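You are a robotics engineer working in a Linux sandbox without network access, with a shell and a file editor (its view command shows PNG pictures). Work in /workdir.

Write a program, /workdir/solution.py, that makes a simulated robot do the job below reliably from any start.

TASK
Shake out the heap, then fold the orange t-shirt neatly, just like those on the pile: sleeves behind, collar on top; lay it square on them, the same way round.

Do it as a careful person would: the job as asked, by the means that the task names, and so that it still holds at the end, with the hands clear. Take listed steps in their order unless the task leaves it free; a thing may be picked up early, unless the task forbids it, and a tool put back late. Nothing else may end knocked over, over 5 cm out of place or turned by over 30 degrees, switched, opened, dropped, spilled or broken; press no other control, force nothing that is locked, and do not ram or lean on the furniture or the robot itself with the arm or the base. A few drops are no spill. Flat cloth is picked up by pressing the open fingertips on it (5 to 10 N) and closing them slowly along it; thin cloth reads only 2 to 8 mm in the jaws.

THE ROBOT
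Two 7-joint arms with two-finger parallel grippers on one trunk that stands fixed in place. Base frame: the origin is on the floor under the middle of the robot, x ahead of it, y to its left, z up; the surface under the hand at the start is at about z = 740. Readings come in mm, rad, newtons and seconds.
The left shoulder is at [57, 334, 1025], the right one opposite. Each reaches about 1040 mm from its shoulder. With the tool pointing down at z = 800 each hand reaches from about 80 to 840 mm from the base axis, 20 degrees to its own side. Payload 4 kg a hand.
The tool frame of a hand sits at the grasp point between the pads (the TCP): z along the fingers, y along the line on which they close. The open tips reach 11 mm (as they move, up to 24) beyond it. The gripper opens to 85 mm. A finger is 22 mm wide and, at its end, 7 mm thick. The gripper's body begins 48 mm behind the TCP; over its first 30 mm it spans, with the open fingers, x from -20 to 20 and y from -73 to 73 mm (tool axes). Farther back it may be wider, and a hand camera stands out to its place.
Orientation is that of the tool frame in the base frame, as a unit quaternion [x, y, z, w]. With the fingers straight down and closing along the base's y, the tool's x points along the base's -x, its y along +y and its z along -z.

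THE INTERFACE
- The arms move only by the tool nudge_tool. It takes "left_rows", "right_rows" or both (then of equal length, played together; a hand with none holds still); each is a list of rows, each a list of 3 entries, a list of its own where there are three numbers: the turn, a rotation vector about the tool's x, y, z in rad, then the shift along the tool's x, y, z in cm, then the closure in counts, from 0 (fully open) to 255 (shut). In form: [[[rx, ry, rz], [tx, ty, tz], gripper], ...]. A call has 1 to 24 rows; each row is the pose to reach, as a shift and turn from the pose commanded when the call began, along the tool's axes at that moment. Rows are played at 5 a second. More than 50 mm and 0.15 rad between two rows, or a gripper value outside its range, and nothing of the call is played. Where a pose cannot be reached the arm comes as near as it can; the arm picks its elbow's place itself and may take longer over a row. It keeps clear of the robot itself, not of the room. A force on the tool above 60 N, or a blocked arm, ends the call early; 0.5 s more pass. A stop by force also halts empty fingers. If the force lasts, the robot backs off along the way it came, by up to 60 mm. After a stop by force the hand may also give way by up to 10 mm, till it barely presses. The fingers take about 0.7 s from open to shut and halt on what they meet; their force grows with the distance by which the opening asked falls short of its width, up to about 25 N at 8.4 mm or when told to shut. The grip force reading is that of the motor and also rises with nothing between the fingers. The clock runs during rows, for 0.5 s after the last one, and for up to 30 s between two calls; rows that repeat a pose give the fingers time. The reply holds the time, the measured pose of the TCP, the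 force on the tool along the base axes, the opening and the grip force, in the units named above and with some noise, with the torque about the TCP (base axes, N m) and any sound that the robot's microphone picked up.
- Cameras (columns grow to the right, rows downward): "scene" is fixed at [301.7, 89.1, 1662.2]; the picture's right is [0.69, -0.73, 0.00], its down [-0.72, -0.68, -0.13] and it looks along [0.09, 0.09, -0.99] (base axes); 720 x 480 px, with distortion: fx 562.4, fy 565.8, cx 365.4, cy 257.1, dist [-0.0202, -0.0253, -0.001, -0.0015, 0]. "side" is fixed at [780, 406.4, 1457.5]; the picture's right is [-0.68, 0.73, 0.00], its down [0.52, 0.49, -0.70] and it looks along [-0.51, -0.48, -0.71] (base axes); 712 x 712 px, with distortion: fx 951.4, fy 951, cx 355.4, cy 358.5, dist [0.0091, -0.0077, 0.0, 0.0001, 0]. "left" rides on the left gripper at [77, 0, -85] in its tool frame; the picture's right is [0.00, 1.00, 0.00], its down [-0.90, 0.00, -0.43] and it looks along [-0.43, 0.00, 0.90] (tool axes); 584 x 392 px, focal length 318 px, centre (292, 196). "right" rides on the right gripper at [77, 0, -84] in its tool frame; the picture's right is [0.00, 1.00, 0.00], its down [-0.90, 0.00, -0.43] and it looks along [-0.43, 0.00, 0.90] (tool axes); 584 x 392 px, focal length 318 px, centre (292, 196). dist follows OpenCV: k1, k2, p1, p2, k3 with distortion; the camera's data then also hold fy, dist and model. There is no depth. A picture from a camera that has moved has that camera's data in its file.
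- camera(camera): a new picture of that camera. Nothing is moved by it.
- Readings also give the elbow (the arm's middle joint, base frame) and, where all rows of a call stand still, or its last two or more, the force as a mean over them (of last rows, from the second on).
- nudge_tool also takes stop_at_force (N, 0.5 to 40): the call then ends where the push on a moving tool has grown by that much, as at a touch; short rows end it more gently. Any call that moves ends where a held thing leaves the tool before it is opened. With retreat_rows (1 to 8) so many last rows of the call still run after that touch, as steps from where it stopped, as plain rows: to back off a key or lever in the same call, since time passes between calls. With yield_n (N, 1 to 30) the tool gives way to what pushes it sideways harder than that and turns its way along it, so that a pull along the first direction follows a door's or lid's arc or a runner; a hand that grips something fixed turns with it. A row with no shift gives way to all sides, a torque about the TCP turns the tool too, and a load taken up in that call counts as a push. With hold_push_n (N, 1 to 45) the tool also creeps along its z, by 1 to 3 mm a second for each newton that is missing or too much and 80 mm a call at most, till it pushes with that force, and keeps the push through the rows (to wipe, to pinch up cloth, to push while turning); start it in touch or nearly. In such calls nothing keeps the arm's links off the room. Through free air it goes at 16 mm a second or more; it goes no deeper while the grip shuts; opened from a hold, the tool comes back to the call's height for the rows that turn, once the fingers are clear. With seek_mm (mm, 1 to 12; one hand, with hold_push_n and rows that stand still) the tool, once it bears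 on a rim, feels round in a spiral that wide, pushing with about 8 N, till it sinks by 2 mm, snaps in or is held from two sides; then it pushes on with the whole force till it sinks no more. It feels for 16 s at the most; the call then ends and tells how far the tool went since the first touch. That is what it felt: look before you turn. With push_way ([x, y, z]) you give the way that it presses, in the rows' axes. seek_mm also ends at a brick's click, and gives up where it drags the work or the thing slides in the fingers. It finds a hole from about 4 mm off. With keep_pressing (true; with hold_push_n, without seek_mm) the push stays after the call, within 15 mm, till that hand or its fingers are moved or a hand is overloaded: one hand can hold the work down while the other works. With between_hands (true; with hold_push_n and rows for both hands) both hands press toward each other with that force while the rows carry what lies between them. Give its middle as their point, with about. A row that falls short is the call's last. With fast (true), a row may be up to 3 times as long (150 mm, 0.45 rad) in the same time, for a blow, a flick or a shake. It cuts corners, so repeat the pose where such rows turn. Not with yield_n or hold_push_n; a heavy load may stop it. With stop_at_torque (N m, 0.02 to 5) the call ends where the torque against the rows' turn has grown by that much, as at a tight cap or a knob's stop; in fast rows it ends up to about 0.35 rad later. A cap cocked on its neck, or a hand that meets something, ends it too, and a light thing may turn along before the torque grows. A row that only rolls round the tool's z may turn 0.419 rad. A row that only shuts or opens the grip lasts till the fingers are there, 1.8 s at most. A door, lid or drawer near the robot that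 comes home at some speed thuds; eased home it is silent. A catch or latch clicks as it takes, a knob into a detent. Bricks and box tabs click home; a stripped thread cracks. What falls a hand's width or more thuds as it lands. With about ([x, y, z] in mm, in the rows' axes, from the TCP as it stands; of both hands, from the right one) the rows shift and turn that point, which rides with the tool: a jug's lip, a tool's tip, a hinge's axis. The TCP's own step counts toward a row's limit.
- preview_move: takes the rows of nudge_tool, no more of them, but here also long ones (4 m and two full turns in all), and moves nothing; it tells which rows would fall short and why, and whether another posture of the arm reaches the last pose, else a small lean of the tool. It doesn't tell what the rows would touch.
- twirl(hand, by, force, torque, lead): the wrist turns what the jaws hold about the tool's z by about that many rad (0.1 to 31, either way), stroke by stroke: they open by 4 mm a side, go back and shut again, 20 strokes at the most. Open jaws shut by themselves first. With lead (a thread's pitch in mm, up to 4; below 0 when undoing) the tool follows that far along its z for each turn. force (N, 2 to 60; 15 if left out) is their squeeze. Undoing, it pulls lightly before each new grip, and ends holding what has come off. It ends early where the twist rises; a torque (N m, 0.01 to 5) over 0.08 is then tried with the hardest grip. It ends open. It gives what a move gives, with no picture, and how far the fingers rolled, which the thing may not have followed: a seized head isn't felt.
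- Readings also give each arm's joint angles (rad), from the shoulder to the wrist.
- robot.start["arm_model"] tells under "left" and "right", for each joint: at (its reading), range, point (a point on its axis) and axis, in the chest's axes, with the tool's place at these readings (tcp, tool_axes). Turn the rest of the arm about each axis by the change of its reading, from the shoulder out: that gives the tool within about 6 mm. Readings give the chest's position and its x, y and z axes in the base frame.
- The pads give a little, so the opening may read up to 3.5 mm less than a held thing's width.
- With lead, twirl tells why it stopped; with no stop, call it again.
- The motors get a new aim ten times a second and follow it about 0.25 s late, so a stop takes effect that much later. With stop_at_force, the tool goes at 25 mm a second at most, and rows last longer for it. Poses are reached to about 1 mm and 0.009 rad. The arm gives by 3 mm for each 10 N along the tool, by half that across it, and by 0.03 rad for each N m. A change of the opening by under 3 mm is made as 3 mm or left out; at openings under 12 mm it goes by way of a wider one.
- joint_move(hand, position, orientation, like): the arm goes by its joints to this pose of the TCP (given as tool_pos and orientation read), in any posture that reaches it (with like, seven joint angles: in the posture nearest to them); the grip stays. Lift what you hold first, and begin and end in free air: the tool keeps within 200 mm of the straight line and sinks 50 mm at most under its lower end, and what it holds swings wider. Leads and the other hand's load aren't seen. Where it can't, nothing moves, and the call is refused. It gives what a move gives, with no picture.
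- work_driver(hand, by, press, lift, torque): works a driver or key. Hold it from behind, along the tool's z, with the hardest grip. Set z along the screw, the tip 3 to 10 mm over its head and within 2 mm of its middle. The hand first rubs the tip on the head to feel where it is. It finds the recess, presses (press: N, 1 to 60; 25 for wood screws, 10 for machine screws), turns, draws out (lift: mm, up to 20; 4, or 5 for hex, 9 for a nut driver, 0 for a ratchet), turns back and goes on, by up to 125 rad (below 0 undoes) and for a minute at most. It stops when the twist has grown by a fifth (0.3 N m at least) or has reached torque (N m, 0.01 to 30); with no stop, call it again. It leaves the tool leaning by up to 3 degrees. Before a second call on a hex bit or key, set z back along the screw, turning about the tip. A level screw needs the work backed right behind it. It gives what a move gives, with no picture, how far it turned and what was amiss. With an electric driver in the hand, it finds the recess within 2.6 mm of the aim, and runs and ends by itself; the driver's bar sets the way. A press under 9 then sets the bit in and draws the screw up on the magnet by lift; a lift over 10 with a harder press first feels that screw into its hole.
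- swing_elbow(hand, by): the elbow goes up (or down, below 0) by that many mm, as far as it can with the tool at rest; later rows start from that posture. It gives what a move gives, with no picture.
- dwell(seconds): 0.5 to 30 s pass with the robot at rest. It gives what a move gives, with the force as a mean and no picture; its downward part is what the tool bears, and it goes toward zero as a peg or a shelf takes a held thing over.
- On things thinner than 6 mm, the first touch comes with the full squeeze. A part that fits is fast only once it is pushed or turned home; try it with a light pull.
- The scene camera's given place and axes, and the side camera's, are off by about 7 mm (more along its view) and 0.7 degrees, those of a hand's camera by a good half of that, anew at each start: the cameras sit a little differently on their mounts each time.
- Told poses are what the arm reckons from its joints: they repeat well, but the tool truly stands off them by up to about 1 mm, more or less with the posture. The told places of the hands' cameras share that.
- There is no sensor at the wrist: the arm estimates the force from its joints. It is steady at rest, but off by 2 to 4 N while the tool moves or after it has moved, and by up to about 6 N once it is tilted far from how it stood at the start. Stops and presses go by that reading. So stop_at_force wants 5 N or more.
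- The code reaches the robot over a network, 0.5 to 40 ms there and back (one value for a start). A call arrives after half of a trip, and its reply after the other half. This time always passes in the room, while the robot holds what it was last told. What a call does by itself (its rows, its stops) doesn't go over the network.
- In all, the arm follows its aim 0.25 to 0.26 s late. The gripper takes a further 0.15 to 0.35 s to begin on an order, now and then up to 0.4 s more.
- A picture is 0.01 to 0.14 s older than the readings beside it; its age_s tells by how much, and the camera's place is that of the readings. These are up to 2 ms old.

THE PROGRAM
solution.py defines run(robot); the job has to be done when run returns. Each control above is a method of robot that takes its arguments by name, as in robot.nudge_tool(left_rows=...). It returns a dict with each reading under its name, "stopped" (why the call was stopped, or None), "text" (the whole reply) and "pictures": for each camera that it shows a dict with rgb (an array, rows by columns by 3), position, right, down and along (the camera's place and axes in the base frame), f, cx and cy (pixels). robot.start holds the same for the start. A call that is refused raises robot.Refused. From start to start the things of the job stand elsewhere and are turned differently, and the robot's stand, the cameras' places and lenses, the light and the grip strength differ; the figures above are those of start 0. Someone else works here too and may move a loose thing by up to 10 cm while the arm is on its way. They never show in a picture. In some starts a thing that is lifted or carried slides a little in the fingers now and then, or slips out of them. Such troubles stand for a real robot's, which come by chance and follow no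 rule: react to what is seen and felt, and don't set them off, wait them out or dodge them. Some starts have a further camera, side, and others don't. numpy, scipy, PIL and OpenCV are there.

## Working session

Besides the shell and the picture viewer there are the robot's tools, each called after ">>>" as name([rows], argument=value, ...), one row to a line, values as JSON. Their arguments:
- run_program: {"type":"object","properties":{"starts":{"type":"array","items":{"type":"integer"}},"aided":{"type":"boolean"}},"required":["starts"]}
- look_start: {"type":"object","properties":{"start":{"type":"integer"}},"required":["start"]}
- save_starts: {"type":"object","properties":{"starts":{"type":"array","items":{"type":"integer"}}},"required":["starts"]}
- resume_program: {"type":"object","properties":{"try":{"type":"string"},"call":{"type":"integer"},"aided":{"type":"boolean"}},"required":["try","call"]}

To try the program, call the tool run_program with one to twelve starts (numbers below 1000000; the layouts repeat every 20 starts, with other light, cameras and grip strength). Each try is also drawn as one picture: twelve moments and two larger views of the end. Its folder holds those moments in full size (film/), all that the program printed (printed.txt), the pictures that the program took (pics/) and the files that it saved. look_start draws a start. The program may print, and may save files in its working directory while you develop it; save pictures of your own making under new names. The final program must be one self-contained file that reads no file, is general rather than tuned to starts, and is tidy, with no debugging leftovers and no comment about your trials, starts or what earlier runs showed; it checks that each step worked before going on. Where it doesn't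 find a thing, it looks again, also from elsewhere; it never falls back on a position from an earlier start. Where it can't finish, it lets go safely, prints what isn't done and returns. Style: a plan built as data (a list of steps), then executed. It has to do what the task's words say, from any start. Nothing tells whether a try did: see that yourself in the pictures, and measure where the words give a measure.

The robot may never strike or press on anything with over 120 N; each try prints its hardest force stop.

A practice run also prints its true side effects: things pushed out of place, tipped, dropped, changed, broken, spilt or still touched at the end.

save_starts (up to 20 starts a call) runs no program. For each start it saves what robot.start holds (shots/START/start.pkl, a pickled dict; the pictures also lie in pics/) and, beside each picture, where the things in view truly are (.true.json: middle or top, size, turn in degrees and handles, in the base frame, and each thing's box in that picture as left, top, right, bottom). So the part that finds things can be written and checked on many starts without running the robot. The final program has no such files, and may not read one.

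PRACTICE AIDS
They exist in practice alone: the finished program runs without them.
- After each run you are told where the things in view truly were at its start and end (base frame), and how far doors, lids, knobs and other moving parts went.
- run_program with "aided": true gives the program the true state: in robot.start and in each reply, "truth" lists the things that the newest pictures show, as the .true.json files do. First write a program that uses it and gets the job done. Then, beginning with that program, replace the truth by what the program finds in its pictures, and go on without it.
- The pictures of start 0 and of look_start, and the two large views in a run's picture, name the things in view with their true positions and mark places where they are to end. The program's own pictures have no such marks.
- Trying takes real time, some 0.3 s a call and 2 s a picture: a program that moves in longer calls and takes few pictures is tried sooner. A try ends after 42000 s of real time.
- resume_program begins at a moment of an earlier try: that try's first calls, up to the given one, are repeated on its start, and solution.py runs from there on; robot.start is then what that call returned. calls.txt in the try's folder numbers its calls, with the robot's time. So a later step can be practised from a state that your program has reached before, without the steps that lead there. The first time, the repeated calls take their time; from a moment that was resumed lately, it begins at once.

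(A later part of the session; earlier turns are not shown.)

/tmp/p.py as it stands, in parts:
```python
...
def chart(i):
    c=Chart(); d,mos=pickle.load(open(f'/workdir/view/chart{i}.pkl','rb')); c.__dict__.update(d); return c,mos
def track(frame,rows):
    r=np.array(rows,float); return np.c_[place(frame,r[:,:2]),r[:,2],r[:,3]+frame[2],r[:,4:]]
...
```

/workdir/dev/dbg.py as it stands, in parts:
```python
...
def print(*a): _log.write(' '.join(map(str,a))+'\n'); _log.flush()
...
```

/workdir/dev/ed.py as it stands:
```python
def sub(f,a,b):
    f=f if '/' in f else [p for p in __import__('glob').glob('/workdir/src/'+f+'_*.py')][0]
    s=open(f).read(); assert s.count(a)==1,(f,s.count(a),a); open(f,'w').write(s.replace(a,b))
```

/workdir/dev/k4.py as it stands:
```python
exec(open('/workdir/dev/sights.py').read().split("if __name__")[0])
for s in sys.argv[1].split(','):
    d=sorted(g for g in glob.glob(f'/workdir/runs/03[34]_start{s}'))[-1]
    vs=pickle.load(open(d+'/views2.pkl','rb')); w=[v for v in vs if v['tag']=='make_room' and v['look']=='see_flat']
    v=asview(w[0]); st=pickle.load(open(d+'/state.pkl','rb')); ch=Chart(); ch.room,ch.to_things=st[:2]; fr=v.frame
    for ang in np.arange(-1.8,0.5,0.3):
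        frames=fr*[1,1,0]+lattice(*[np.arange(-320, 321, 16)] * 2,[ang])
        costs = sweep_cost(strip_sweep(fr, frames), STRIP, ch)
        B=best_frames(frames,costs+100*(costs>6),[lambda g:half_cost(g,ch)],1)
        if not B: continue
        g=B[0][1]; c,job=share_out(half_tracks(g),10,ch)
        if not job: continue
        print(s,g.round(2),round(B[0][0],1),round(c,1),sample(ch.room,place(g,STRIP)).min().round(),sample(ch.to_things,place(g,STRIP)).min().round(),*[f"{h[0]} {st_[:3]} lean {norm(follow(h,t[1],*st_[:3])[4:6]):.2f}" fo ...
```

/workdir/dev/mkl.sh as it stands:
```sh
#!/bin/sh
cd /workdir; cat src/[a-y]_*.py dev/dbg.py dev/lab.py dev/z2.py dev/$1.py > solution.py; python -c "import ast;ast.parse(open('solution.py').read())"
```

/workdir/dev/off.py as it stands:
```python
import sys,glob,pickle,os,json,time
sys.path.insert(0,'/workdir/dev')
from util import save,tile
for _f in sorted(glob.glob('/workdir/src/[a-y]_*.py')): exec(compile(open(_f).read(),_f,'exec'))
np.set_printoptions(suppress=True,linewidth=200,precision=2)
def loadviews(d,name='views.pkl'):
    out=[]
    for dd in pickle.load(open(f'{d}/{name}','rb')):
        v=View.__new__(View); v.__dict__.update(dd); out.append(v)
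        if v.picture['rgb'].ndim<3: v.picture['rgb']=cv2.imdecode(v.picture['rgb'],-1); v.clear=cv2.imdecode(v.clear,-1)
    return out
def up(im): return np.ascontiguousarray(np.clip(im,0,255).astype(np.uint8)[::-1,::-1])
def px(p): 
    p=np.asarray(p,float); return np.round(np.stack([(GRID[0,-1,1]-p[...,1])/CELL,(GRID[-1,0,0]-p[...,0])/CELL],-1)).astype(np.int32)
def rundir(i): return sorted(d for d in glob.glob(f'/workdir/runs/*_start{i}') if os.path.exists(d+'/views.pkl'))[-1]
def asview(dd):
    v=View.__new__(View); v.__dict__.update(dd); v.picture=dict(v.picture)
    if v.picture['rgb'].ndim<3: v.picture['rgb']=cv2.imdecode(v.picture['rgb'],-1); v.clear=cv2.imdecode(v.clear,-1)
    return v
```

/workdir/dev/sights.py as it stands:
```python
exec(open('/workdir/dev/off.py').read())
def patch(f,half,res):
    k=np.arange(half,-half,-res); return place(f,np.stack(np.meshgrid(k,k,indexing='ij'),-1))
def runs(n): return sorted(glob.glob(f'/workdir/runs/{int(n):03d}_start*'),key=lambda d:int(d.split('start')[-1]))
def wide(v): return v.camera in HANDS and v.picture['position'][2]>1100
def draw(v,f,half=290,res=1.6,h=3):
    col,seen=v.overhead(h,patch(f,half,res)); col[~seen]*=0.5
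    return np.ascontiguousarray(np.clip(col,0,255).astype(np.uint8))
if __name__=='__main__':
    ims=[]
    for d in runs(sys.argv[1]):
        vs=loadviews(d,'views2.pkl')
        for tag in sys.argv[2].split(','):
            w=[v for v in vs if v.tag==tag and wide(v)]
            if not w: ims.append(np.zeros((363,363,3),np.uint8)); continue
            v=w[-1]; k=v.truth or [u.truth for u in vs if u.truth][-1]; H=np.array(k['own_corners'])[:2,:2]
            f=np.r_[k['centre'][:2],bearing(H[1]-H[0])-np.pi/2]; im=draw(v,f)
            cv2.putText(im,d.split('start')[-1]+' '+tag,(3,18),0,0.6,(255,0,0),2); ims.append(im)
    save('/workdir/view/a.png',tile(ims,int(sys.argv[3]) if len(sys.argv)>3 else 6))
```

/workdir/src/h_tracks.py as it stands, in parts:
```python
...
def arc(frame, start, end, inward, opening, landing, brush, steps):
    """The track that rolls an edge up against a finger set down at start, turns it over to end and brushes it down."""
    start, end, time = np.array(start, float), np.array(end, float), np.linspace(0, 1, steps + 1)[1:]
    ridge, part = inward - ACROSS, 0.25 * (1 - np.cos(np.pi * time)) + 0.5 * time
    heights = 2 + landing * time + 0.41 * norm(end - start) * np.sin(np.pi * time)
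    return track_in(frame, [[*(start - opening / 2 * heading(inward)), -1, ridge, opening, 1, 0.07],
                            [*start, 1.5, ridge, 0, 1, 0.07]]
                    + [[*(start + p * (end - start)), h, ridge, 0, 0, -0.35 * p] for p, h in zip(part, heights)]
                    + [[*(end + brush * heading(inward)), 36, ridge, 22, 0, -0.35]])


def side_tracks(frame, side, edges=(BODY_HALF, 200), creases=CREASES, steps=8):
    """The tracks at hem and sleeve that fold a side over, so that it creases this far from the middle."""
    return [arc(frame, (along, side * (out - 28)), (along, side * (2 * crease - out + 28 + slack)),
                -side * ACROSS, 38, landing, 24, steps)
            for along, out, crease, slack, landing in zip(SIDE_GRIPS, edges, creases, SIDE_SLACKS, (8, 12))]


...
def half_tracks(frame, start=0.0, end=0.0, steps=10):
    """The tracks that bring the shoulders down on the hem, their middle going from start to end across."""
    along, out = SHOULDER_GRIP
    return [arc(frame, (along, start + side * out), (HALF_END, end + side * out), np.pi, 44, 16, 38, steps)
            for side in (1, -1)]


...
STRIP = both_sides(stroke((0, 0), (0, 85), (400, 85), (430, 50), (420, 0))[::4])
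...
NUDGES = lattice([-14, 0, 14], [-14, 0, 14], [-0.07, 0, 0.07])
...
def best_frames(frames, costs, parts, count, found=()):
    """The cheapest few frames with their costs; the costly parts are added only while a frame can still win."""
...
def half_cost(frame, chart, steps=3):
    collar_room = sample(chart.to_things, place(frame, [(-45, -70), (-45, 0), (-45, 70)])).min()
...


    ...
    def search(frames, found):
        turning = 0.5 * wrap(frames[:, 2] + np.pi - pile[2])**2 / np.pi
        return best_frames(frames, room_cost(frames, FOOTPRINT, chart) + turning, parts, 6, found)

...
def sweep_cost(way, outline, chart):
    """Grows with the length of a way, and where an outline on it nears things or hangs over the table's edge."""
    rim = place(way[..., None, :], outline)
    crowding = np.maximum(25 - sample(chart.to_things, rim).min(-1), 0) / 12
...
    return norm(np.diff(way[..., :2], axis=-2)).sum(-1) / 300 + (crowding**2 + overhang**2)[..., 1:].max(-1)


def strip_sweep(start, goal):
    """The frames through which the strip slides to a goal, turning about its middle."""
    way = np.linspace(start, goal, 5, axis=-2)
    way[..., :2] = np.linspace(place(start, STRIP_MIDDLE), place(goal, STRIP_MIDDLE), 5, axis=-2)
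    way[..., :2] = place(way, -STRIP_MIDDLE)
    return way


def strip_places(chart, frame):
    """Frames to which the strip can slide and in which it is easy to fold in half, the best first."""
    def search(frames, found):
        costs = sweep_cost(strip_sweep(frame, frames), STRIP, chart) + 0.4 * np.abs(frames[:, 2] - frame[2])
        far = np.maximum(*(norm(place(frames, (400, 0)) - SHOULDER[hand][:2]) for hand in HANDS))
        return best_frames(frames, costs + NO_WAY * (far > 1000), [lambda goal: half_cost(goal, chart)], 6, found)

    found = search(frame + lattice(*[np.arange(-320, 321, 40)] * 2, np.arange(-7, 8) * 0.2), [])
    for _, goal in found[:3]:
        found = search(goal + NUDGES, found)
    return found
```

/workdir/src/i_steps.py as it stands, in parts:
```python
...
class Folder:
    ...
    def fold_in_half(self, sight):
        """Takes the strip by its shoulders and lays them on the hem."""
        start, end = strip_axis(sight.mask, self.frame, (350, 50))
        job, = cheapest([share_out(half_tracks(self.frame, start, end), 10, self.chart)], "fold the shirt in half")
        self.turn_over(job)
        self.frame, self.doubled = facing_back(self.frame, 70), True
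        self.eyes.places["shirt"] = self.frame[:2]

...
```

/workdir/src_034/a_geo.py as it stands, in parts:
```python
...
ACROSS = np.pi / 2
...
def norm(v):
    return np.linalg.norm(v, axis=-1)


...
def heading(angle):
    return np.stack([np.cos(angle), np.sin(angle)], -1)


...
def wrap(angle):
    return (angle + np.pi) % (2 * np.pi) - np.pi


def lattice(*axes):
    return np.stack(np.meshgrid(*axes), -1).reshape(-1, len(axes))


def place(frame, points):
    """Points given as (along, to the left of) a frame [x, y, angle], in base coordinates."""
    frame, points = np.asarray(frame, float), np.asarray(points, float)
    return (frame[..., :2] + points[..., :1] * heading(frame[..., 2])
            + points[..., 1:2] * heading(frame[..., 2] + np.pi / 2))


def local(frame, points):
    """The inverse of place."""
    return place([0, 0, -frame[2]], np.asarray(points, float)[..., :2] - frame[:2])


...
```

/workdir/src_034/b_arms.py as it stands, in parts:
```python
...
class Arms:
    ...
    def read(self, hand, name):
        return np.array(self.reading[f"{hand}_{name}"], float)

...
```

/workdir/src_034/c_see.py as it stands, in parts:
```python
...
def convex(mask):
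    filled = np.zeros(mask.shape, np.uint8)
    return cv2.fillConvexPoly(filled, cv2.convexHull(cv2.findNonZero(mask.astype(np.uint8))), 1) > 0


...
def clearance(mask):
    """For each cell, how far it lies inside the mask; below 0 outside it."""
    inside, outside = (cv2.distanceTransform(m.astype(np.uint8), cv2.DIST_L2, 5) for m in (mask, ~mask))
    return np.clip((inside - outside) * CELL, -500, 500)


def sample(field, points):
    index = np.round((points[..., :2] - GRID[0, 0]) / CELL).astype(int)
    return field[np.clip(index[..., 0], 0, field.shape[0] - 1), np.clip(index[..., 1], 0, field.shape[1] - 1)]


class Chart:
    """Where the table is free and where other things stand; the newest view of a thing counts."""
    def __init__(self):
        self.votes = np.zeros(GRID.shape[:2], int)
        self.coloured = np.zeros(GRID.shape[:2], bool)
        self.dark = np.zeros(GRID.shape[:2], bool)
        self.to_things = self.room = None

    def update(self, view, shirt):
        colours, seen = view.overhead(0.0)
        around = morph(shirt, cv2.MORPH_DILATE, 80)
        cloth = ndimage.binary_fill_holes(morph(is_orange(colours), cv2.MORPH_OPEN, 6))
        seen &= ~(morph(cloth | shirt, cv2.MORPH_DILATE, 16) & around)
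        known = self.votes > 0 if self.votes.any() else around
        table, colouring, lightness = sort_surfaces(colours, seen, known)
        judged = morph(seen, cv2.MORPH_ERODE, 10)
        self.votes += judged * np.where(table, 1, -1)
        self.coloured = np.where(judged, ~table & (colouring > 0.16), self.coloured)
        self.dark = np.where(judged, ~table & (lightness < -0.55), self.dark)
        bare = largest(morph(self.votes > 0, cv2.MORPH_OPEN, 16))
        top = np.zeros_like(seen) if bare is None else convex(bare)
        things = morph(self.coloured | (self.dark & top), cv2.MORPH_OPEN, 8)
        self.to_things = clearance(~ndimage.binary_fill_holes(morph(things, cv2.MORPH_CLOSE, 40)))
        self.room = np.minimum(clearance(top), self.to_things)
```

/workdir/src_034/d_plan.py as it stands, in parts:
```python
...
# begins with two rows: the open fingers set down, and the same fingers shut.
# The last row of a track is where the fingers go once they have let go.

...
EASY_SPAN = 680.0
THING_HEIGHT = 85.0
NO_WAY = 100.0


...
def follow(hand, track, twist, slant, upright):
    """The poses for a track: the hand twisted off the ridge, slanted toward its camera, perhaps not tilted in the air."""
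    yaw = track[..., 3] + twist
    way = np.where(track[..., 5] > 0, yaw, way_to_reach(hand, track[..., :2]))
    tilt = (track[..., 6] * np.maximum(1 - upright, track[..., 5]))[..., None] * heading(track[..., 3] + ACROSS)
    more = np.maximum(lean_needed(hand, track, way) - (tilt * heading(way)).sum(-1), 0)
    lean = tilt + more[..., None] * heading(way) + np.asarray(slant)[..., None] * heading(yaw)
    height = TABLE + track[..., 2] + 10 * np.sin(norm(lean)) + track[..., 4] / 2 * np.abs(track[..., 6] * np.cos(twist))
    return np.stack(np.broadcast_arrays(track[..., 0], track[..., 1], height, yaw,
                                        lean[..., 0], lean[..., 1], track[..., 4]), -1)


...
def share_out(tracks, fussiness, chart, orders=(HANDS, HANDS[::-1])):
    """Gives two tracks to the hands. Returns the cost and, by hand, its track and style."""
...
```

View /workdir/view/a.png

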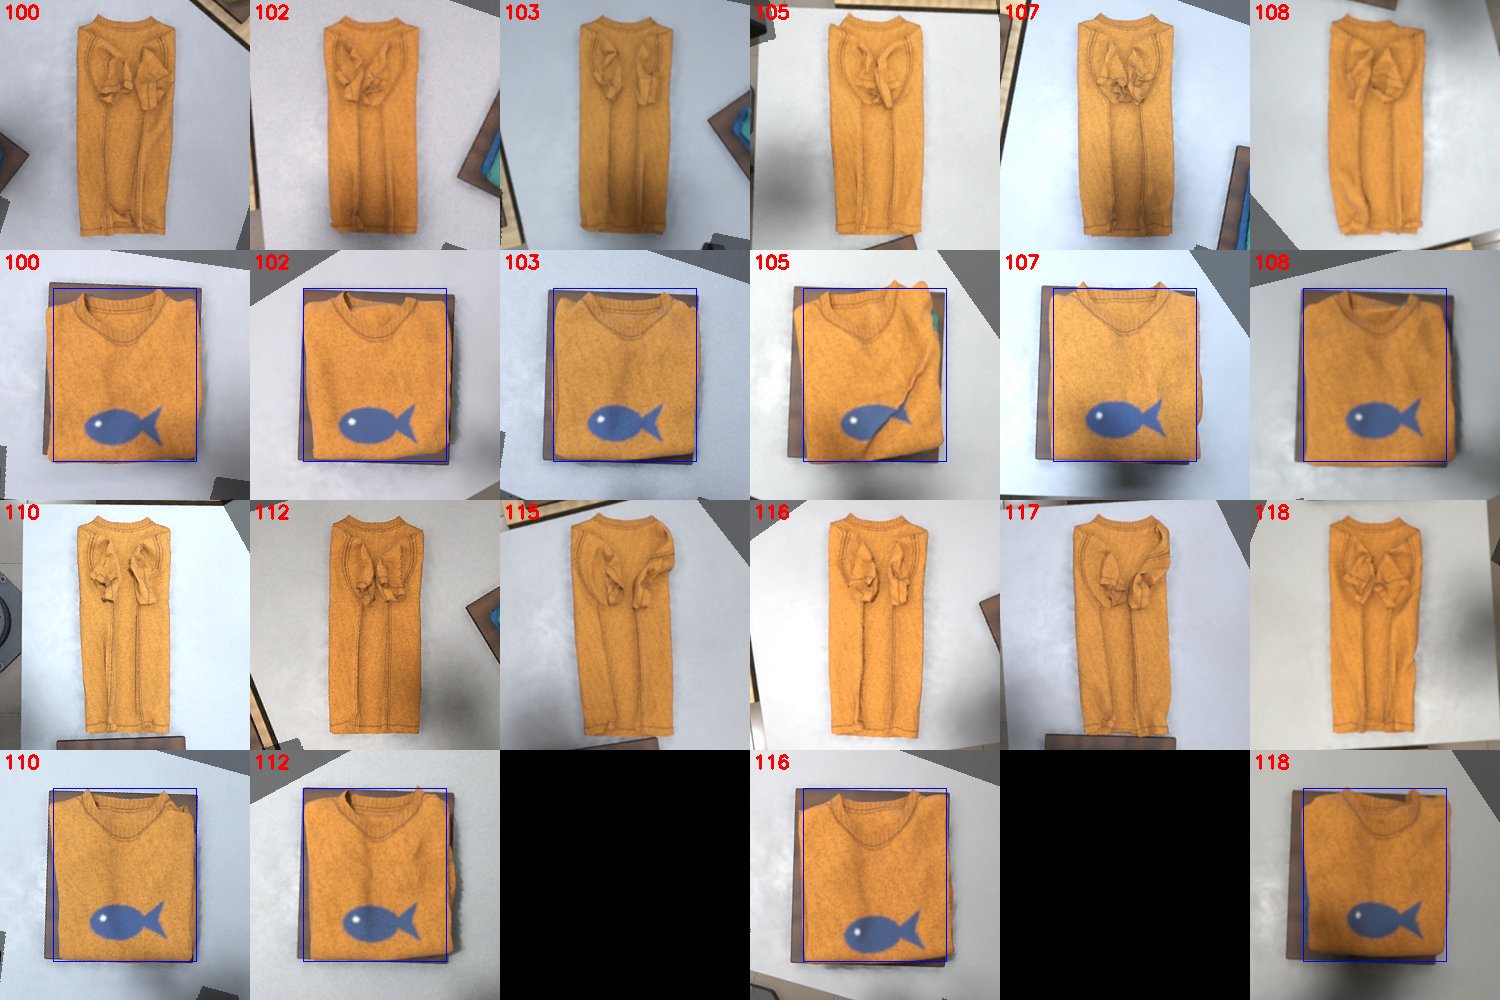

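```bash
cd /workdir && N=250 python dev/pk.py 44 105,115,117,118 fold_side,fold_corner,fold_side:1,fold_corner:1,fold_in_half,line_up,lay_on_pile,pat 4; python -c "
import cv2,numpy as np
im=cv2.imread('view/a.png'); N=250
cv2.imwrite('view/a.png',np.vstack([np.hstack([im[r*N:(r+1)*N,c*N:(c+1)*N] for r in range(8)]) for c in range(4)]))"; for s in 115 117; do grep -A14 '== fold_side' runs/044_start$s/log.txt | grep -E 'JOB' | cut -c1-120;  grep -A8 -m1 '== fold_in_half' runs/044_start$s/log.txt | cut -c1-150; done
```

```text
JOB r [ 737. -721.] [-0.26  0.3   0.    0.45] lean 0.66>0.52
JOB r [ 466. -786.] [ 0.   -0.3   0.    0.45] lean 0.31>0.46
JOB r [ 571. -353.] [-3.14  0.    0.    0.45] lean 0.07>0.30
JOB r [ 343. -523.] [-3.14 -0.3   0.    0.45] lean 0.31>0.46
== fold_in_half
flat [ 384.66 -600.39    1.19] 4.1976323 [] L [ 77.  83.  86.  93.  97. 102. 100.  93.] R [97. 94. 94. 90. 85. 84. 89. 96.]
cost 1.9 fold the shirt in half
JOB l [ 468. -196.] [0.   0.   0.   0.45] lean 0.07>0.99 r [ 590. -245.] [-3.14  0.    0.    0.9 ] lean 0.07>0.35
[ 54] approach t 247.7 l p[ 468 -197  851] F[0.1, -0.8, -0.2] w44.4 r p[ 590 -245  850] F[1.1, 1.7, -0.1] w44.4
[ 38] press t 250.3 l p[ 467 -197  741] F[0.4, -0.2, -1.1] w44.4 r p[ 590 -245  742] F[-0.8, 0.4, 1.0] w44.4
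[166] press t 256.1 l p[ 467 -197  739] F[0.2, 0.4, 0.7] w44.0 r p[ 583 -265  743] F[0.1, 0.7, 3.6] w3.6
[162] press t 261.8 l p[ 468 -196  738] F[-0.3, 0.8, -0.2] w44.8 r p[ 582 -265  743] F[0.4, 0.1, 2.4] w3.6
[127] pinch t 266.2 l p[ 467 -197  771] F[-0.6, 0.4, -0.2] w44.4 r p[ 582 -265  743] F[0.4, 0.1, 2.5] w3.6
JOB r [ 787. -617.] [-0.26  0.3   0.    0.45] lean 0.72>0.52
JOB r [ 553. -752.] [ 0.   -0.3   0.    0.45] lean 0.31>0.46
JOB r [ 533. -319.] [-3.14  0.    0.    0.45] lean 0.07>0.32
JOB r [ 363. -547.] [-3.14 -0.3   0.    0.45] lean 0.31>0.46
== fold_in_half
flat [ 355.02 -547.45    0.95] 3.3619225 [] L [76. 85. 91. 90. 82. 73. 62. 55.] R [91. 92. 90. 84. 80. 79. 83. 85.]
cost 2.4 fold the shirt in half
JOB l [ 548. -186.] [-3.14  0.    0.    0.45] lean 0.13>0.68 r [ 655. -263.] [-3.14 -0.3   0.    0.45] lean 0.31>0.46
[ 21] approach t 240.7 l p[ 548 -186  852] F[1.4, 1.0, -0.5] w44.5 r p[ 654 -263  853] F[-2.2, -0.9, 1.5] w44.0
[ 45] press t 243.2 l p[ 550 -186  742] F[0.7, -0.8, 1.9] w44.5 r p[ 656 -263  744] F[-1.6, 0.8, 2.1] w44.0
[163] press t 248.9 l p[ 548 -186  741] F[-0.4, 0.0, 0.7] w44.5 r p[ 642 -280  745] F[-0.1, 1.2, 5.1] w3.5
[179] press t 254.8 l p[ 548 -186  738] F[0.9, -0.8, 0.5] w44.0 r p[ 642 -280  745] F[0.0, 1.2, 5.1] w3.5
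[162] pinch t 260.0 l p[ 548 -187  772] F[1.5, 0.4, -0.2] w44.5 r p[ 642 -280  745] F[0.0, 1.2, 5.0] w3.5
```

View /workdir/view/a.png

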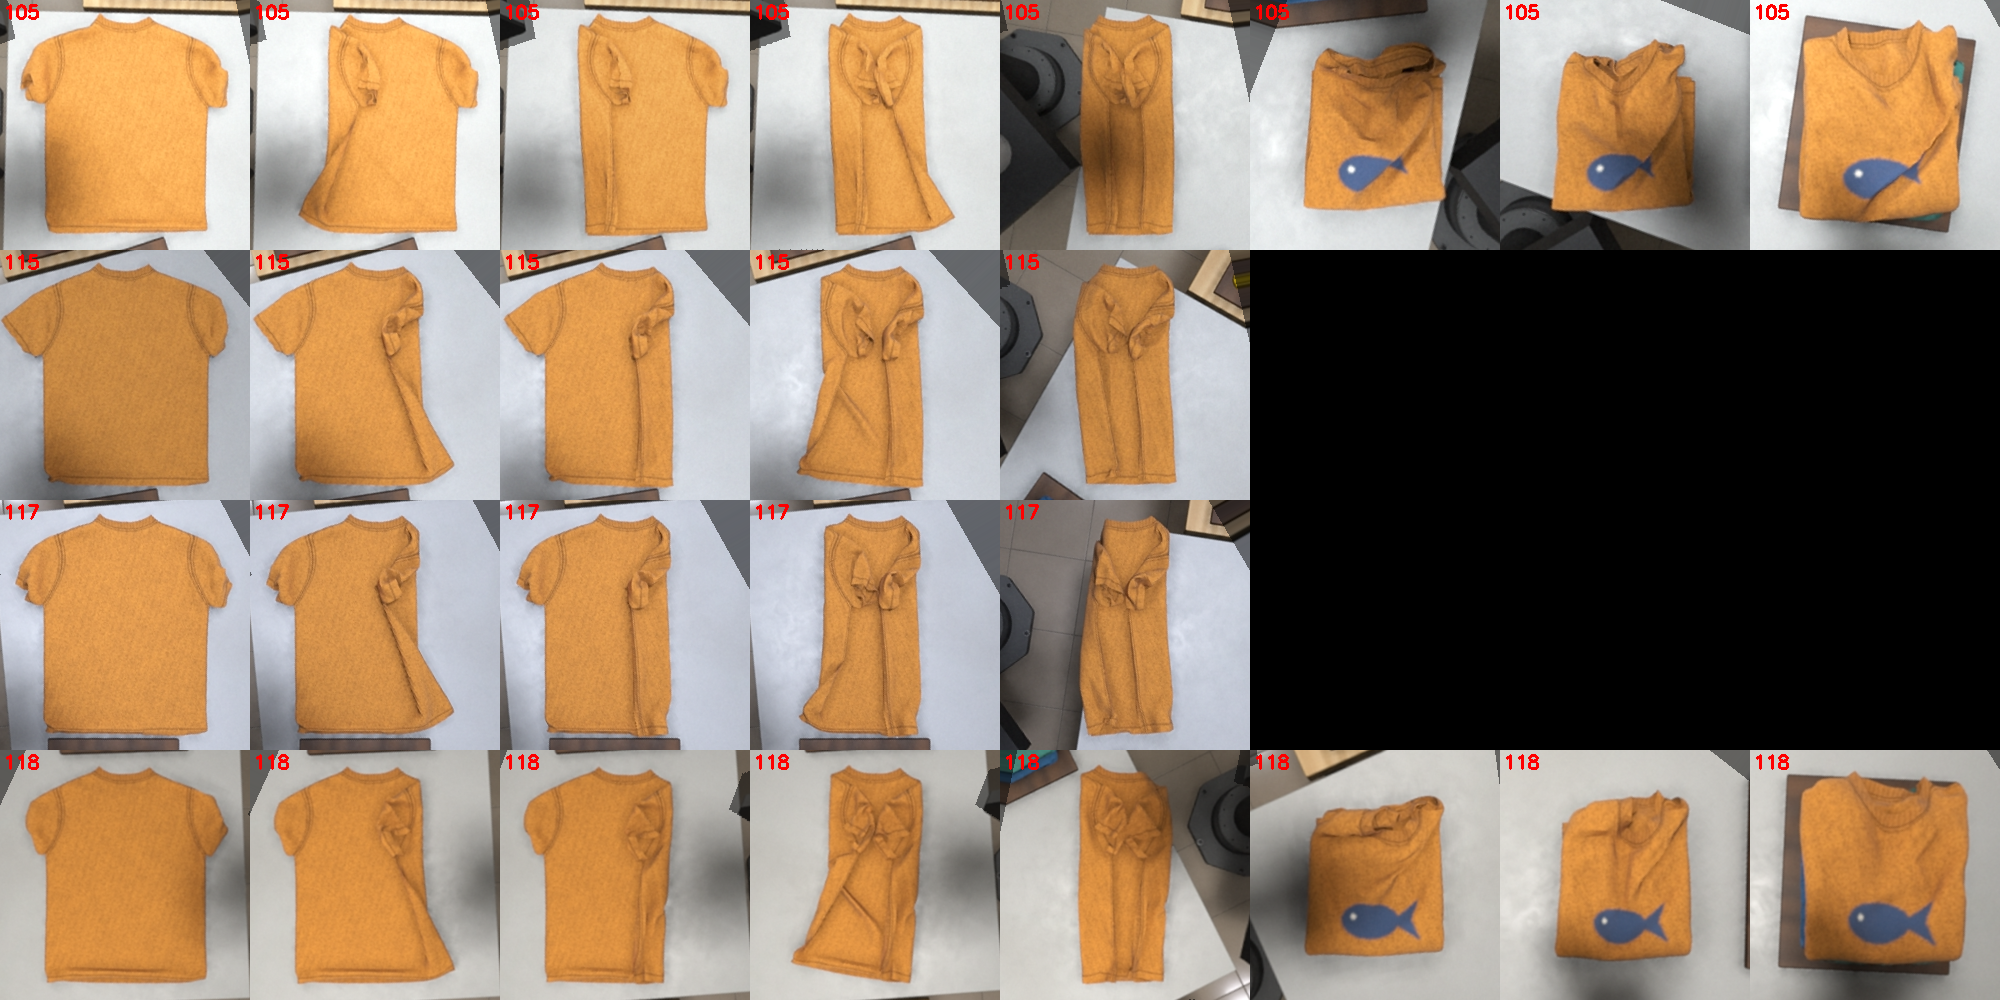

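```bash
cd /workdir && cat > dev/k8.py <<'E'
exec(open('/workdir/dev/sights.py').read().split("if __name__")[0])
import re
for n in sys.argv[1].split(','):
  for d in runs(n):
    L=open(d+'/log.txt').read().split('== '); o=[]
    for blk in L:
        if not blk.startswith('fold_side') or 'JOB' not in blk: continue
        f=np.array(re.search(r'flat \[(.*?)\]',blk).group(1).split(),float)
        for h,p,s in re.findall(r'([lr]) \[(.*?)\] \[(.*?)\] lean',blk):
            p=local(f,np.array(p.split(),float)); s=np.array(s.split(),float); hand={'l':'left','r':'right'}[h]
            if p[0]<200: continue
            side=int(np.sign(p[1])); t=side_tracks(f,side,(159,abs(p[1])+9))[1]; P=follow(hand,t,*s[:3]); al=P[:,4:6]@heading(f[2]); inw=P[:,4:6]@heading(f[2]-side*ACROSS)
            o.append(f"{'LR'[side<0]} out{abs(p[1])+9:.0f} tw{side*wrap(2*s[0])/2:+.2f} al {al[1]:+.1f}>{al[-2]:+.1f} tilt{inw[-2]:+.1f}")
    print(d.split('start')[-1],' | '.join(o))
E
python dev/k8.py 44,34
```

```text
100 R out189 tw-0.00 al -0.3>-0.3 tilt-0.4 | L out199 tw+0.00 al +0.0>+0.0 tilt-0.3
102 R out201 tw-0.00 al +0.5>+0.7 tilt+0.0 | L out188 tw+0.00 al +0.3>+0.4 tilt-0.2
103 L out188 tw+0.00 al +0.6>+0.6 tilt-0.3 | R out190 tw-0.00 al +0.0>+0.4 tilt-0.1
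105 L out203 tw+0.00 al -0.3>-0.3 tilt-0.3 | R out205 tw-0.00 al +0.0>-0.0 tilt-0.3
107 R out196 tw-0.00 al +0.0>-0.0 tilt-0.3 | L out194 tw+0.00 al -0.0>+0.0 tilt-0.4
108 L out208 tw-0.26 al -0.4>-0.3 tilt-0.4 | R out208 tw-0.00 al +0.0>-0.0 tilt-0.3
110 R out195 tw-0.26 al -0.4>-0.0 tilt-0.3 | L out192 tw+0.00 al +0.0>-0.0 tilt-0.4
112 L out198 tw+0.00 al +0.3>+0.3 tilt-0.4 | R out193 tw-0.00 al +0.0>+0.3 tilt+0.3
115 R out202 tw+0.26 al +0.7>+0.3 tilt-0.4 | L out215 tw+0.00 al +0.0>+0.1 tilt-0.3
116 R out188 tw-0.00 al +0.1>+0.4 tilt-0.1 | L out205 tw+0.00 al +0.5>+0.6 tilt-0.2
117 R out200 tw+0.26 al +0.7>+0.3 tilt-0.4 | L out211 tw+0.00 al +0.0>+0.0 tilt-0.3
118 R out194 tw-0.00 al +0.0>-0.0 tilt-0.3 | L out202 tw+0.00 al +0.4>+0.3 tilt-0.4
80 R out193 tw-0.00 al -0.1>-0.0 tilt-0.3 | L out212 tw+0.00 al -0.0>+0.0 tilt-0.3
82 L out191 tw+0.00 al +0.2>+0.4 tilt-0.3 | R out188 tw-0.00 al +0.5>+0.7 tilt+0.0
87 R out197 tw+0.52 al +0.6>-0.0 tilt-0.3 | L out196 tw+0.00 al +0.0>+0.2 tilt-0.1
90 R out183 tw-0.00 al +0.0>+0.1 tilt-0.3 | L out183 tw+0.26 al +0.3>-0.0 tilt-0.4
91 R out186 tw-0.00 al +0.0>-0.0 tilt-0.3 | L out192 tw+0.00 al +0.0>-0.0 tilt-0.3
92 L out188 tw+0.00 al +0.5>+0.3 tilt-0.4 | R out186 tw-0.00 al +0.1>+0.3 tilt+0.3
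93 R out195 tw-0.00 al -0.0>+0.0 tilt-0.4 | L out197 tw+0.00 al +0.0>-0.0 tilt-0.3
95 R out193 tw+0.26 al +0.4>-0.0 tilt-0.3 | L out192 tw+0.00 al +0.0>+0.0 tilt-0.3
96 L out191 tw+0.00 al +0.5>+0.6 tilt-0.2 | R out182 tw-0.00 al +0.1>+0.4 tilt-0.1
97 L out192 tw+0.00 al +0.0>-0.0 tilt-0.4 | R out193 tw+0.26 al +0.6>+0.3 tilt-0.4
98 L out199 tw+0.00 al +0.3>+0.3 tilt-0.4 | R out199 tw-0.00 al +0.0>-0.0 tilt-0.3
99 L out193 tw-0.52 al -0.4>+0.0 tilt-0.3 | R out216 tw-0.00 al +0.0>-0.0 tilt-0.2
```

```bash
cd /workdir && cp -r src src_044 && cat > /tmp/e.py <<'E'
exec(open('dev/ed.py').read())
sub('d','''    yaw = track[..., 3] + twist
''','''    turned_over = (1 - track[..., 5]) * track[..., 6] / LANDING_TILT
    yaw = track[..., 3] + twist - turned_over * wrap(2 * twist)
''')
sub('d','''THING_HEIGHT = 85.0
''','''THING_HEIGHT = 85.0
LANDING_TILT = -0.35
''')
sub('d','''# The last row of a track is where''','''# As an edge is turned over, the tilt goes to LANDING_TILT and any twist is mirrored.
# The last row of a track is where''')
sub('h','0, 0, -0.35 * p]','0, 0, LANDING_TILT * p]')
sub('h','22, 0, -0.35]','22, 0, LANDING_TILT]')
sub('h','''    collar_room = sample(chart.to_things, place(frame, [(-45, -70), (-45, 0), (-45, 70)])).min()
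    return share_out(half_tracks(frame, steps=steps), 10, chart)[0] + (max(25 - collar_room, 0) / 15)**2
''','''    """The cost of folding in half, which needs table under the shoulders and room beyond the hem."""
    collar_room = sample(chart.to_things, place(frame, lattice([-45], [-70, 0, 70]))).min()
    grip_room = sample(chart.room, place(frame, lattice([384, 412], [-77, 77]))).min()
    cost = (max(25 - collar_room, 0) / 15)**2 + (max(10 - grip_room, 0) / 7)**2
    return cost + (share_out(half_tracks(frame, steps=steps), 10, chart)[0] if cost < 15 else NO_WAY)
''')
E
python /tmp/e.py; sed -i "s#runs/03\[34\]_start#runs/0[345][34]_start#" dev/k3.py dev/k4.py; (python dev/k3.py 102,116,110,103 > /tmp/a1 & python dev/k3.py 115,117,105,118,107,108,112,95,97 > /tmp/a2; wait; cat /tmp/a1 /tmp/a2)
```

```text
102 23.2 [512.11 100.75   0.02] -> [418.11 274.75  -0.38] 7.2 5.8 -29.0 15s l [-0.52  0.    1.  ] lean 0.37 r [0.  0.3 0. ] lean 0.80 push 0.3
116 100.0 [504.91  -0.64  -0.2 ] -> [478.91 185.36  -1.33] 8.0 3.9 -60.0 19s l [ 2.88 -0.3   1.  ] lean 0.29 r [0. 0. 1.] lean 0.07 push 0.3
110 117.4 [ 522.89 -331.08    1.48] -> [ 788.89 -117.08    2.95] 3.9 0.9 23.0 9s l [-3.14 -0.3   0.  ] lean 0.31 r [0. 0. 0.] lean 0.07 push 0.2
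103 12.7 [456.63  81.47  -0.26] -> [376.63 281.47  -1.13] 3.8 1.9 -34.0 17s l [0. 0. 0.] lean 0.07 r [-3.14 -0.3   1.  ] lean 0.31 push 0.3
115 112.3 [ 363.57 -675.92    0.43] -> [ 257.57 -435.92   -0.04] 14.0 11.0 -31.0 4s l [-2.36  0.    1.  ] lean 0.84 r [-3.14 -0.3   1.  ] lean 0.31 push 100.0
117 119.5 [ 420.37 -687.1     0.73] -> [ 274.37 -487.1     0.46] 9.8 2.3 -84.0 2s l [-3.14  0.    1.  ] lean 0.36 r [-3.14 -0.3   0.  ] lean 0.31 push 100.0
105 109.2 [ 245.9  -737.33    0.72] -> [ 165.9  -617.33    0.52] 5.0 2.7 2.0 5s l [-3.14  0.    1.  ] lean 0.40 r [-3.14 -0.3   0.  ] lean 0.31 push 1.4
118 11.6 [404.63 617.15  -0.93] -> [258.63 483.15  -0.46] 2.9 1.7 -20.0 5s l [ 0.  -0.3  0. ] lean 0.31 r [0. 0. 1.] lean 0.32 push 0.4
107 3.5 [ 288.99 -439.02    0.17] -> [ 274.99 -465.02    0.44] 1.7 1.5 54.0 9s l [-3.14  0.    1.  ] lean 0.35 r [-3.14 -0.3   0.  ] lean 0.31 push 0.2
108 5.6 [671.66 133.66  -1.85] -> [831.66  27.66  -2.98] 1.8 0.6 62.0 18s l [0.  0.3 0. ] lean 0.31 r [ 0.  -0.3  0. ] lean 0.31 push 0.2
112 3.7 [371.28 361.58  -0.39] -> [265.28 467.58  -0.52] 1.9 1.3 14.0 22s l [ 0.  -0.3  0. ] lean 0.31 r [0. 0. 1.] lean 0.22 push 0.2
95 118.5 [ 364.63 -698.63    0.45] -> [ 244.63 -418.63   -0.08] 19.7 11.8 -53.0 2s l [-2.62  0.    1.  ] lean 0.83 r [-3.14 -0.3   1.  ] lean 0.31 push 100.0
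97 120.2 [ 415.15 -675.3     0.8 ] -> [ 295.15 -501.3     0.4 ] 10.7 3.5 -63.0 3s l [-3.14  0.    1.  ] lean 0.53 r [-3.14  0.    0.  ] lean 0.07 push 2.1
```

```bash
cd /workdir && cat > dev/k4.py <<'E'
exec(open('/workdir/dev/sights.py').read().split("if __name__")[0])
for s in sys.argv[1].split(','):
    d=sorted(g for g in glob.glob(f'/workdir/runs/0[345][34]_start{s}'))[-1]
    vs=pickle.load(open(d+'/views2.pkl','rb')); w=[v for v in vs if v['tag']=='make_room' and v['look']=='see_flat']
    v=asview(w[0]); st=pickle.load(open(d+'/state.pkl','rb')); ch=Chart(); ch.room,ch.to_things=st[:2]; fr=v.frame
    for ang in np.arange(*map(float,sys.argv[2].split(','))):
        frames=fr*[1,1,0]+lattice(*[np.arange(-320, 321, 12)] * 2,[ang])
        costs = sweep_cost(strip_sweep(fr, frames), STRIP, ch)
        B=best_frames(frames,costs+100*(costs>9),[lambda g:half_cost(g,ch)],1)
        if not B: continue
        g=B[0][1]; c,job=share_out(half_tracks(g),10,ch)
        if not job: continue
        print(s,g.round(2),round(B[0][0],1),round(c,1),'room',sample(ch.room,place(g,STRIP)).min().round(),sample(ch.to_things,place(g,STRIP)).min().round(),'grip',sample(ch.room, place(g, lattice([384, 412], [-77, 77]))).min().round(),*[f"{h[0]} {st_[:3]} lean {norm(follow(h,t[1],*st_[:3])[4:6]):.2f}" for h,(t,st_) in job.items()])
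E
(python dev/k4.py 115 0,1.4,0.15 > /tmp/a1 &  python dev/k4.py 117 0.2,1.4,0.15 > /tmp/a2; wait; cat /tmp/a1 /tmp/a2)
```

```text
115 [ 235.57 -419.92    0.  ] 14.3 10.2 room -60.0 21.0 grip 22.0 l [-2.62  0.3   1.  ] lean 0.97 r [-3.14 -0.3   1.  ] lean 0.31
115 [ 235.57 -455.92    0.15] 16.9 10.2 room -41.0 3.0 grip 20.0 l [-2.88  0.    1.  ] lean 0.60 r [-3.14 -0.3   1.  ] lean 0.31
115 [ 235.57 -455.92    0.3 ] 13.9 5.5 room -46.0 8.0 grip 4.0 l [-3.14  0.    1.  ] lean 0.43 r [-3.14 -0.3   1.  ] lean 0.31
115 [ 223.57 -467.92    0.45] 17.5 5.7 room -49.0 6.0 grip 13.0 l [-3.14  0.    1.  ] lean 0.22 r [-3.14 -0.3   1.  ] lean 0.31
115 [ 295.57 -551.92    0.6 ] 15.9 5.1 room -4.0 7.0 grip 13.0 l [-3.14  0.    1.  ] lean 0.38 r [-3.14 -0.3   0.  ] lean 0.31
115 [ 283.57 -551.92    0.75] 18.2 4.7 room 6.0 10.0 grip 21.0 l [-3.14  0.    1.  ] lean 0.18 r [-3.14 -0.3   0.  ] lean 0.31
115 [ 319.57 -563.92    0.9 ] 25.1 7.5 room -14.0 8.0 grip -2.0 l [ 0.26 -0.3   1.  ] lean 0.29 r [-2.62  0.    0.  ] lean 0.07
115 [ 355.57 -611.92    1.05] 20.3 5.8 room 2.0 16.0 grip 4.0 l [-3.14  0.    0.  ] lean 0.15 r [-2.88 -0.3   0.  ] lean 0.33
115 [ 391.57 -635.92    1.2 ] 18.4 4.8 room -2.0 20.0 grip -6.0 l [-3.14  0.    0.  ] lean 0.15 r [-3.14 -0.3   0.  ] lean 0.31
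117 [ 280.37 -479.1     0.2 ] 10.1 3.6 room -73.0 17.0 grip 31.0 l [-2.88  0.    1.  ] lean 0.71 r [ 2.88 -0.3   0.  ] lean 0.29
117 [ 280.37 -479.1     0.35] 9.2 2.2 room -82.0 18.0 grip 11.0 l [-3.14  0.    1.  ] lean 0.53 r [-3.14 -0.3   0.  ] lean 0.31
117 [ 280.37 -491.1     0.5 ] 9.6 2.6 room -80.0 19.0 grip 6.0 l [-3.14  0.    1.  ] lean 0.33 r [-3.14 -0.3   0.  ] lean 0.31
117 [ 292.37 -515.1     0.65] 14.0 3.5 room -58.0 18.0 grip 6.0 l [-3.14  0.    1.  ] lean 0.23 r [-3.14 -0.3   0.  ] lean 0.31
117 [ 388.37 -611.1     0.8 ] 14.6 5.4 room 3.0 7.0 grip 21.0 l [-3.14  0.    1.  ] lean 0.47 r [-3.14  0.    0.  ] lean 0.07
117 [ 376.37 -587.1     0.95] 15.5 4.1 room -10.0 15.0 grip -4.0 l [ 0.  -0.3  1. ] lean 0.30 r [-2.88  0.    0.  ] lean 0.07
117 [ 424.37 -623.1     1.1 ] 22.4 6.6 room -10.0 11.0 grip -4.0 l [-2.88  0.    0.  ] lean 0.31 r [-2.88  0.    0.  ] lean 0.07
```

View /workdir/view/a.png

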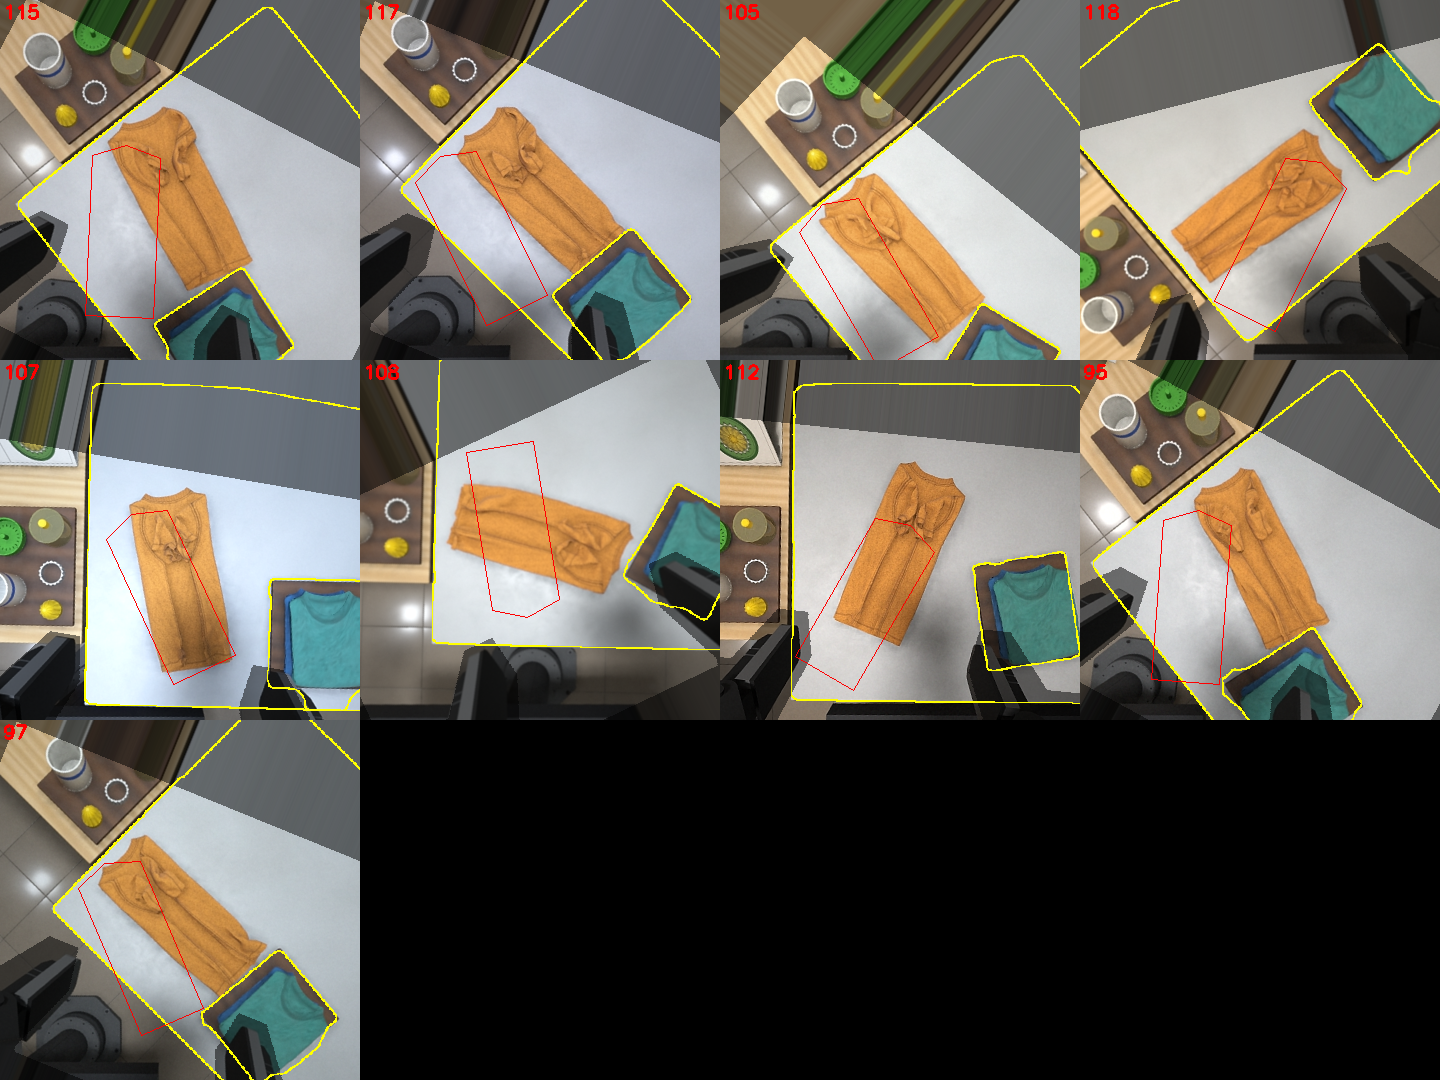

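```bash
cd /workdir && cat > /tmp/e.py <<'E'
exec(open('dev/ed.py').read())
sub('c','self.to_things = self.room = None','self.to_things = self.to_edge = self.room = None')
sub('c','''        self.room = np.minimum(clearance(top), self.to_things)''','''        self.to_edge = clearance(top)
        self.room = np.minimum(self.to_edge, self.to_things)''')
sub('h','grip_room = sample(chart.room,','grip_room = sample(chart.to_edge,')
sub('h','''    cost = (max(25 - collar_room, 0) / 15)**2 + (max(10 - grip_room, 0) / 7)**2
    return cost + (share_out(half_tracks(frame, steps=steps), 10, chart)[0] if cost < 15 else NO_WAY)''','''    if grip_room < -5:
        return NO_WAY
    return (share_out(half_tracks(frame, steps=steps), 14, chart)[0]
            + np.clip(25 - collar_room, 0, 60) / 20 + (max(12 - grip_room, 0) / 7)**2)''')
sub('i','half_tracks(self.frame, start, end), 10,','half_tracks(self.frame, start, end), 14,')
sub('h','''    overhang = np.maximum(-5 - sample(chart.room, rim).min(-1), 0) / 32
    return norm(np.diff(way[..., :2], axis=-2)).sum(-1) / 300 + (crowding**2 + overhang**2)[..., 1:].max(-1)''','''    overhang = np.maximum(-sample(chart.to_edge, rim).min(-1), 0) / 38
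    return norm(np.diff(way[..., :2], axis=-2)).sum(-1) / 300 + (crowding**2 + overhang**3)[..., 1:].max(-1)''')
sub('h','''    found = search(frame + lattice(*[np.arange(-320, 321, 40)] * 2, np.arange(-7, 8) * 0.2), [])
    for _, goal in found[:3]:
        found = search(goal + NUDGES, found)
''','''    found = search(frame + lattice(*[np.arange(-300, 301, 25)] * 2, np.arange(-10, 11) * 0.15), [])
    for _, goal in found[:3]:
        found = search(goal + 0.7 * NUDGES, found)
''')
for f in ('k1','k2','k3','k4','h2'):
    s=open(f'dev/{f}.py').read().replace('ch.room,ch.to_things=st[:2]','ch.room,ch.to_things=st[:2]; ch.to_edge=clearance(convex(ch.room>0))'); open(f'dev/{f}.py','w').write(s)
sub('dev/lab.py',"    vs=pickle.load","    F.chart.to_edge=clearance(convex(F.chart.room>0))\n    vs=pickle.load")
E
python /tmp/e.py; (python dev/k3.py 102,116,82,96,90 > /tmp/a1 & python dev/k3.py 115,117,105,118,107,95,97,103 > /tmp/a2; wait; cat /tmp/a1 /tmp/a2)
```

```text
102 28.7 [512.11 100.75   0.02] -> [ 496.91 -114.45    1.47] 7.3 3.8 -37.0 36s l [-3.14  0.    0.  ] lean 0.07 r [ 0.26 -0.3   0.  ] lean 0.29 push 0.4
116 100.0 [504.91  -0.64  -0.2 ] -> [589.71 184.16  -1.7 ] 5.3 2.0 18.0 51s l [-3.14 -0.3   0.  ] lean 0.31 r [0. 0. 1.] lean 0.07 push 0.4
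82 26.5 [498.65 121.37   0.01] -> [433.45 331.17  -1.09] 5.1 1.9 -46.0 34s l [0. 0. 0.] lean 0.07 r [-3.14 -0.3   1.  ] lean 0.31 push 0.7
96 100.0 [497.81  14.61  -0.27] -> [522.81 189.61  -1.42] 5.5 3.1 -23.0 46s l [-3.14 -0.3   1.  ] lean 0.30 r [0. 0. 1.] lean 0.07 push 0.3
90 11.0 [384.95 -42.51  -0.29] -> [ 325.15 -232.71    0.31] 4.4 3.2 -21.0 55s l [-3.14  0.3   0.  ] lean 0.47 r [ 2.88 -0.3   1.  ] lean 0.29 push 0.2
115 102.6 [ 363.57 -675.92    0.43] -> [ 278.77 -541.12    0.53] 8.9 4.4 3.0 6s l [-3.14  0.    1.  ] lean 0.41 r [-3.14 -0.3   0.  ] lean 0.31 push 100.0
117 103.0 [ 420.37 -687.1     0.73] -> [ 360.57 -577.3     0.68] 7.8 4.0 -4.0 4s l [-3.14  0.    1.  ] lean 0.47 r [-3.14  0.    0.  ] lean 0.07 push 100.0
105 102.3 [ 245.9  -737.33    0.72] -> [ 161.1  -627.53    0.62] 4.8 2.7 11.0 7s l [-3.14  0.    1.  ] lean 0.31 r [-3.14 -0.3   0.  ] lean 0.31 push 1.4
118 6.0 [404.63 617.15  -0.93] -> [254.63 482.35  -0.48] 2.8 1.7 -24.0 8s l [ 0.  -0.3  0. ] lean 0.31 r [0. 0. 1.] lean 0.28 push 0.4
107 3.8 [ 288.99 -439.02    0.17] -> [ 273.79 -473.82    0.47] 1.6 1.4 52.0 22s l [-3.14  0.    1.  ] lean 0.32 r [-3.14 -0.3   0.  ] lean 0.31 push 0.2
95 103.0 [ 364.63 -698.63    0.45] -> [ 264.63 -513.83    0.45] 11.7 4.3 -3.0 4s l [-3.14  0.    1.  ] lean 0.41 r [-3.14 -0.3   0.  ] lean 0.31 push 100.0
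97 103.0 [ 415.15 -675.3     0.8 ] -> [ 365.15 -590.5     0.65] 9.0 4.7 -3.0 4s l [-3.14  0.    1.  ] lean 0.55 r [-3.14  0.    0.  ] lean 0.07 push 2.0
103 16.0 [456.63  81.47  -0.26] -> [381.63 291.27  -1.21] 3.6 1.7 -34.0 52s l [0. 0. 0.] lean 0.07 r [-3.14  0.    0.  ] lean 0.07 push 0.3
```

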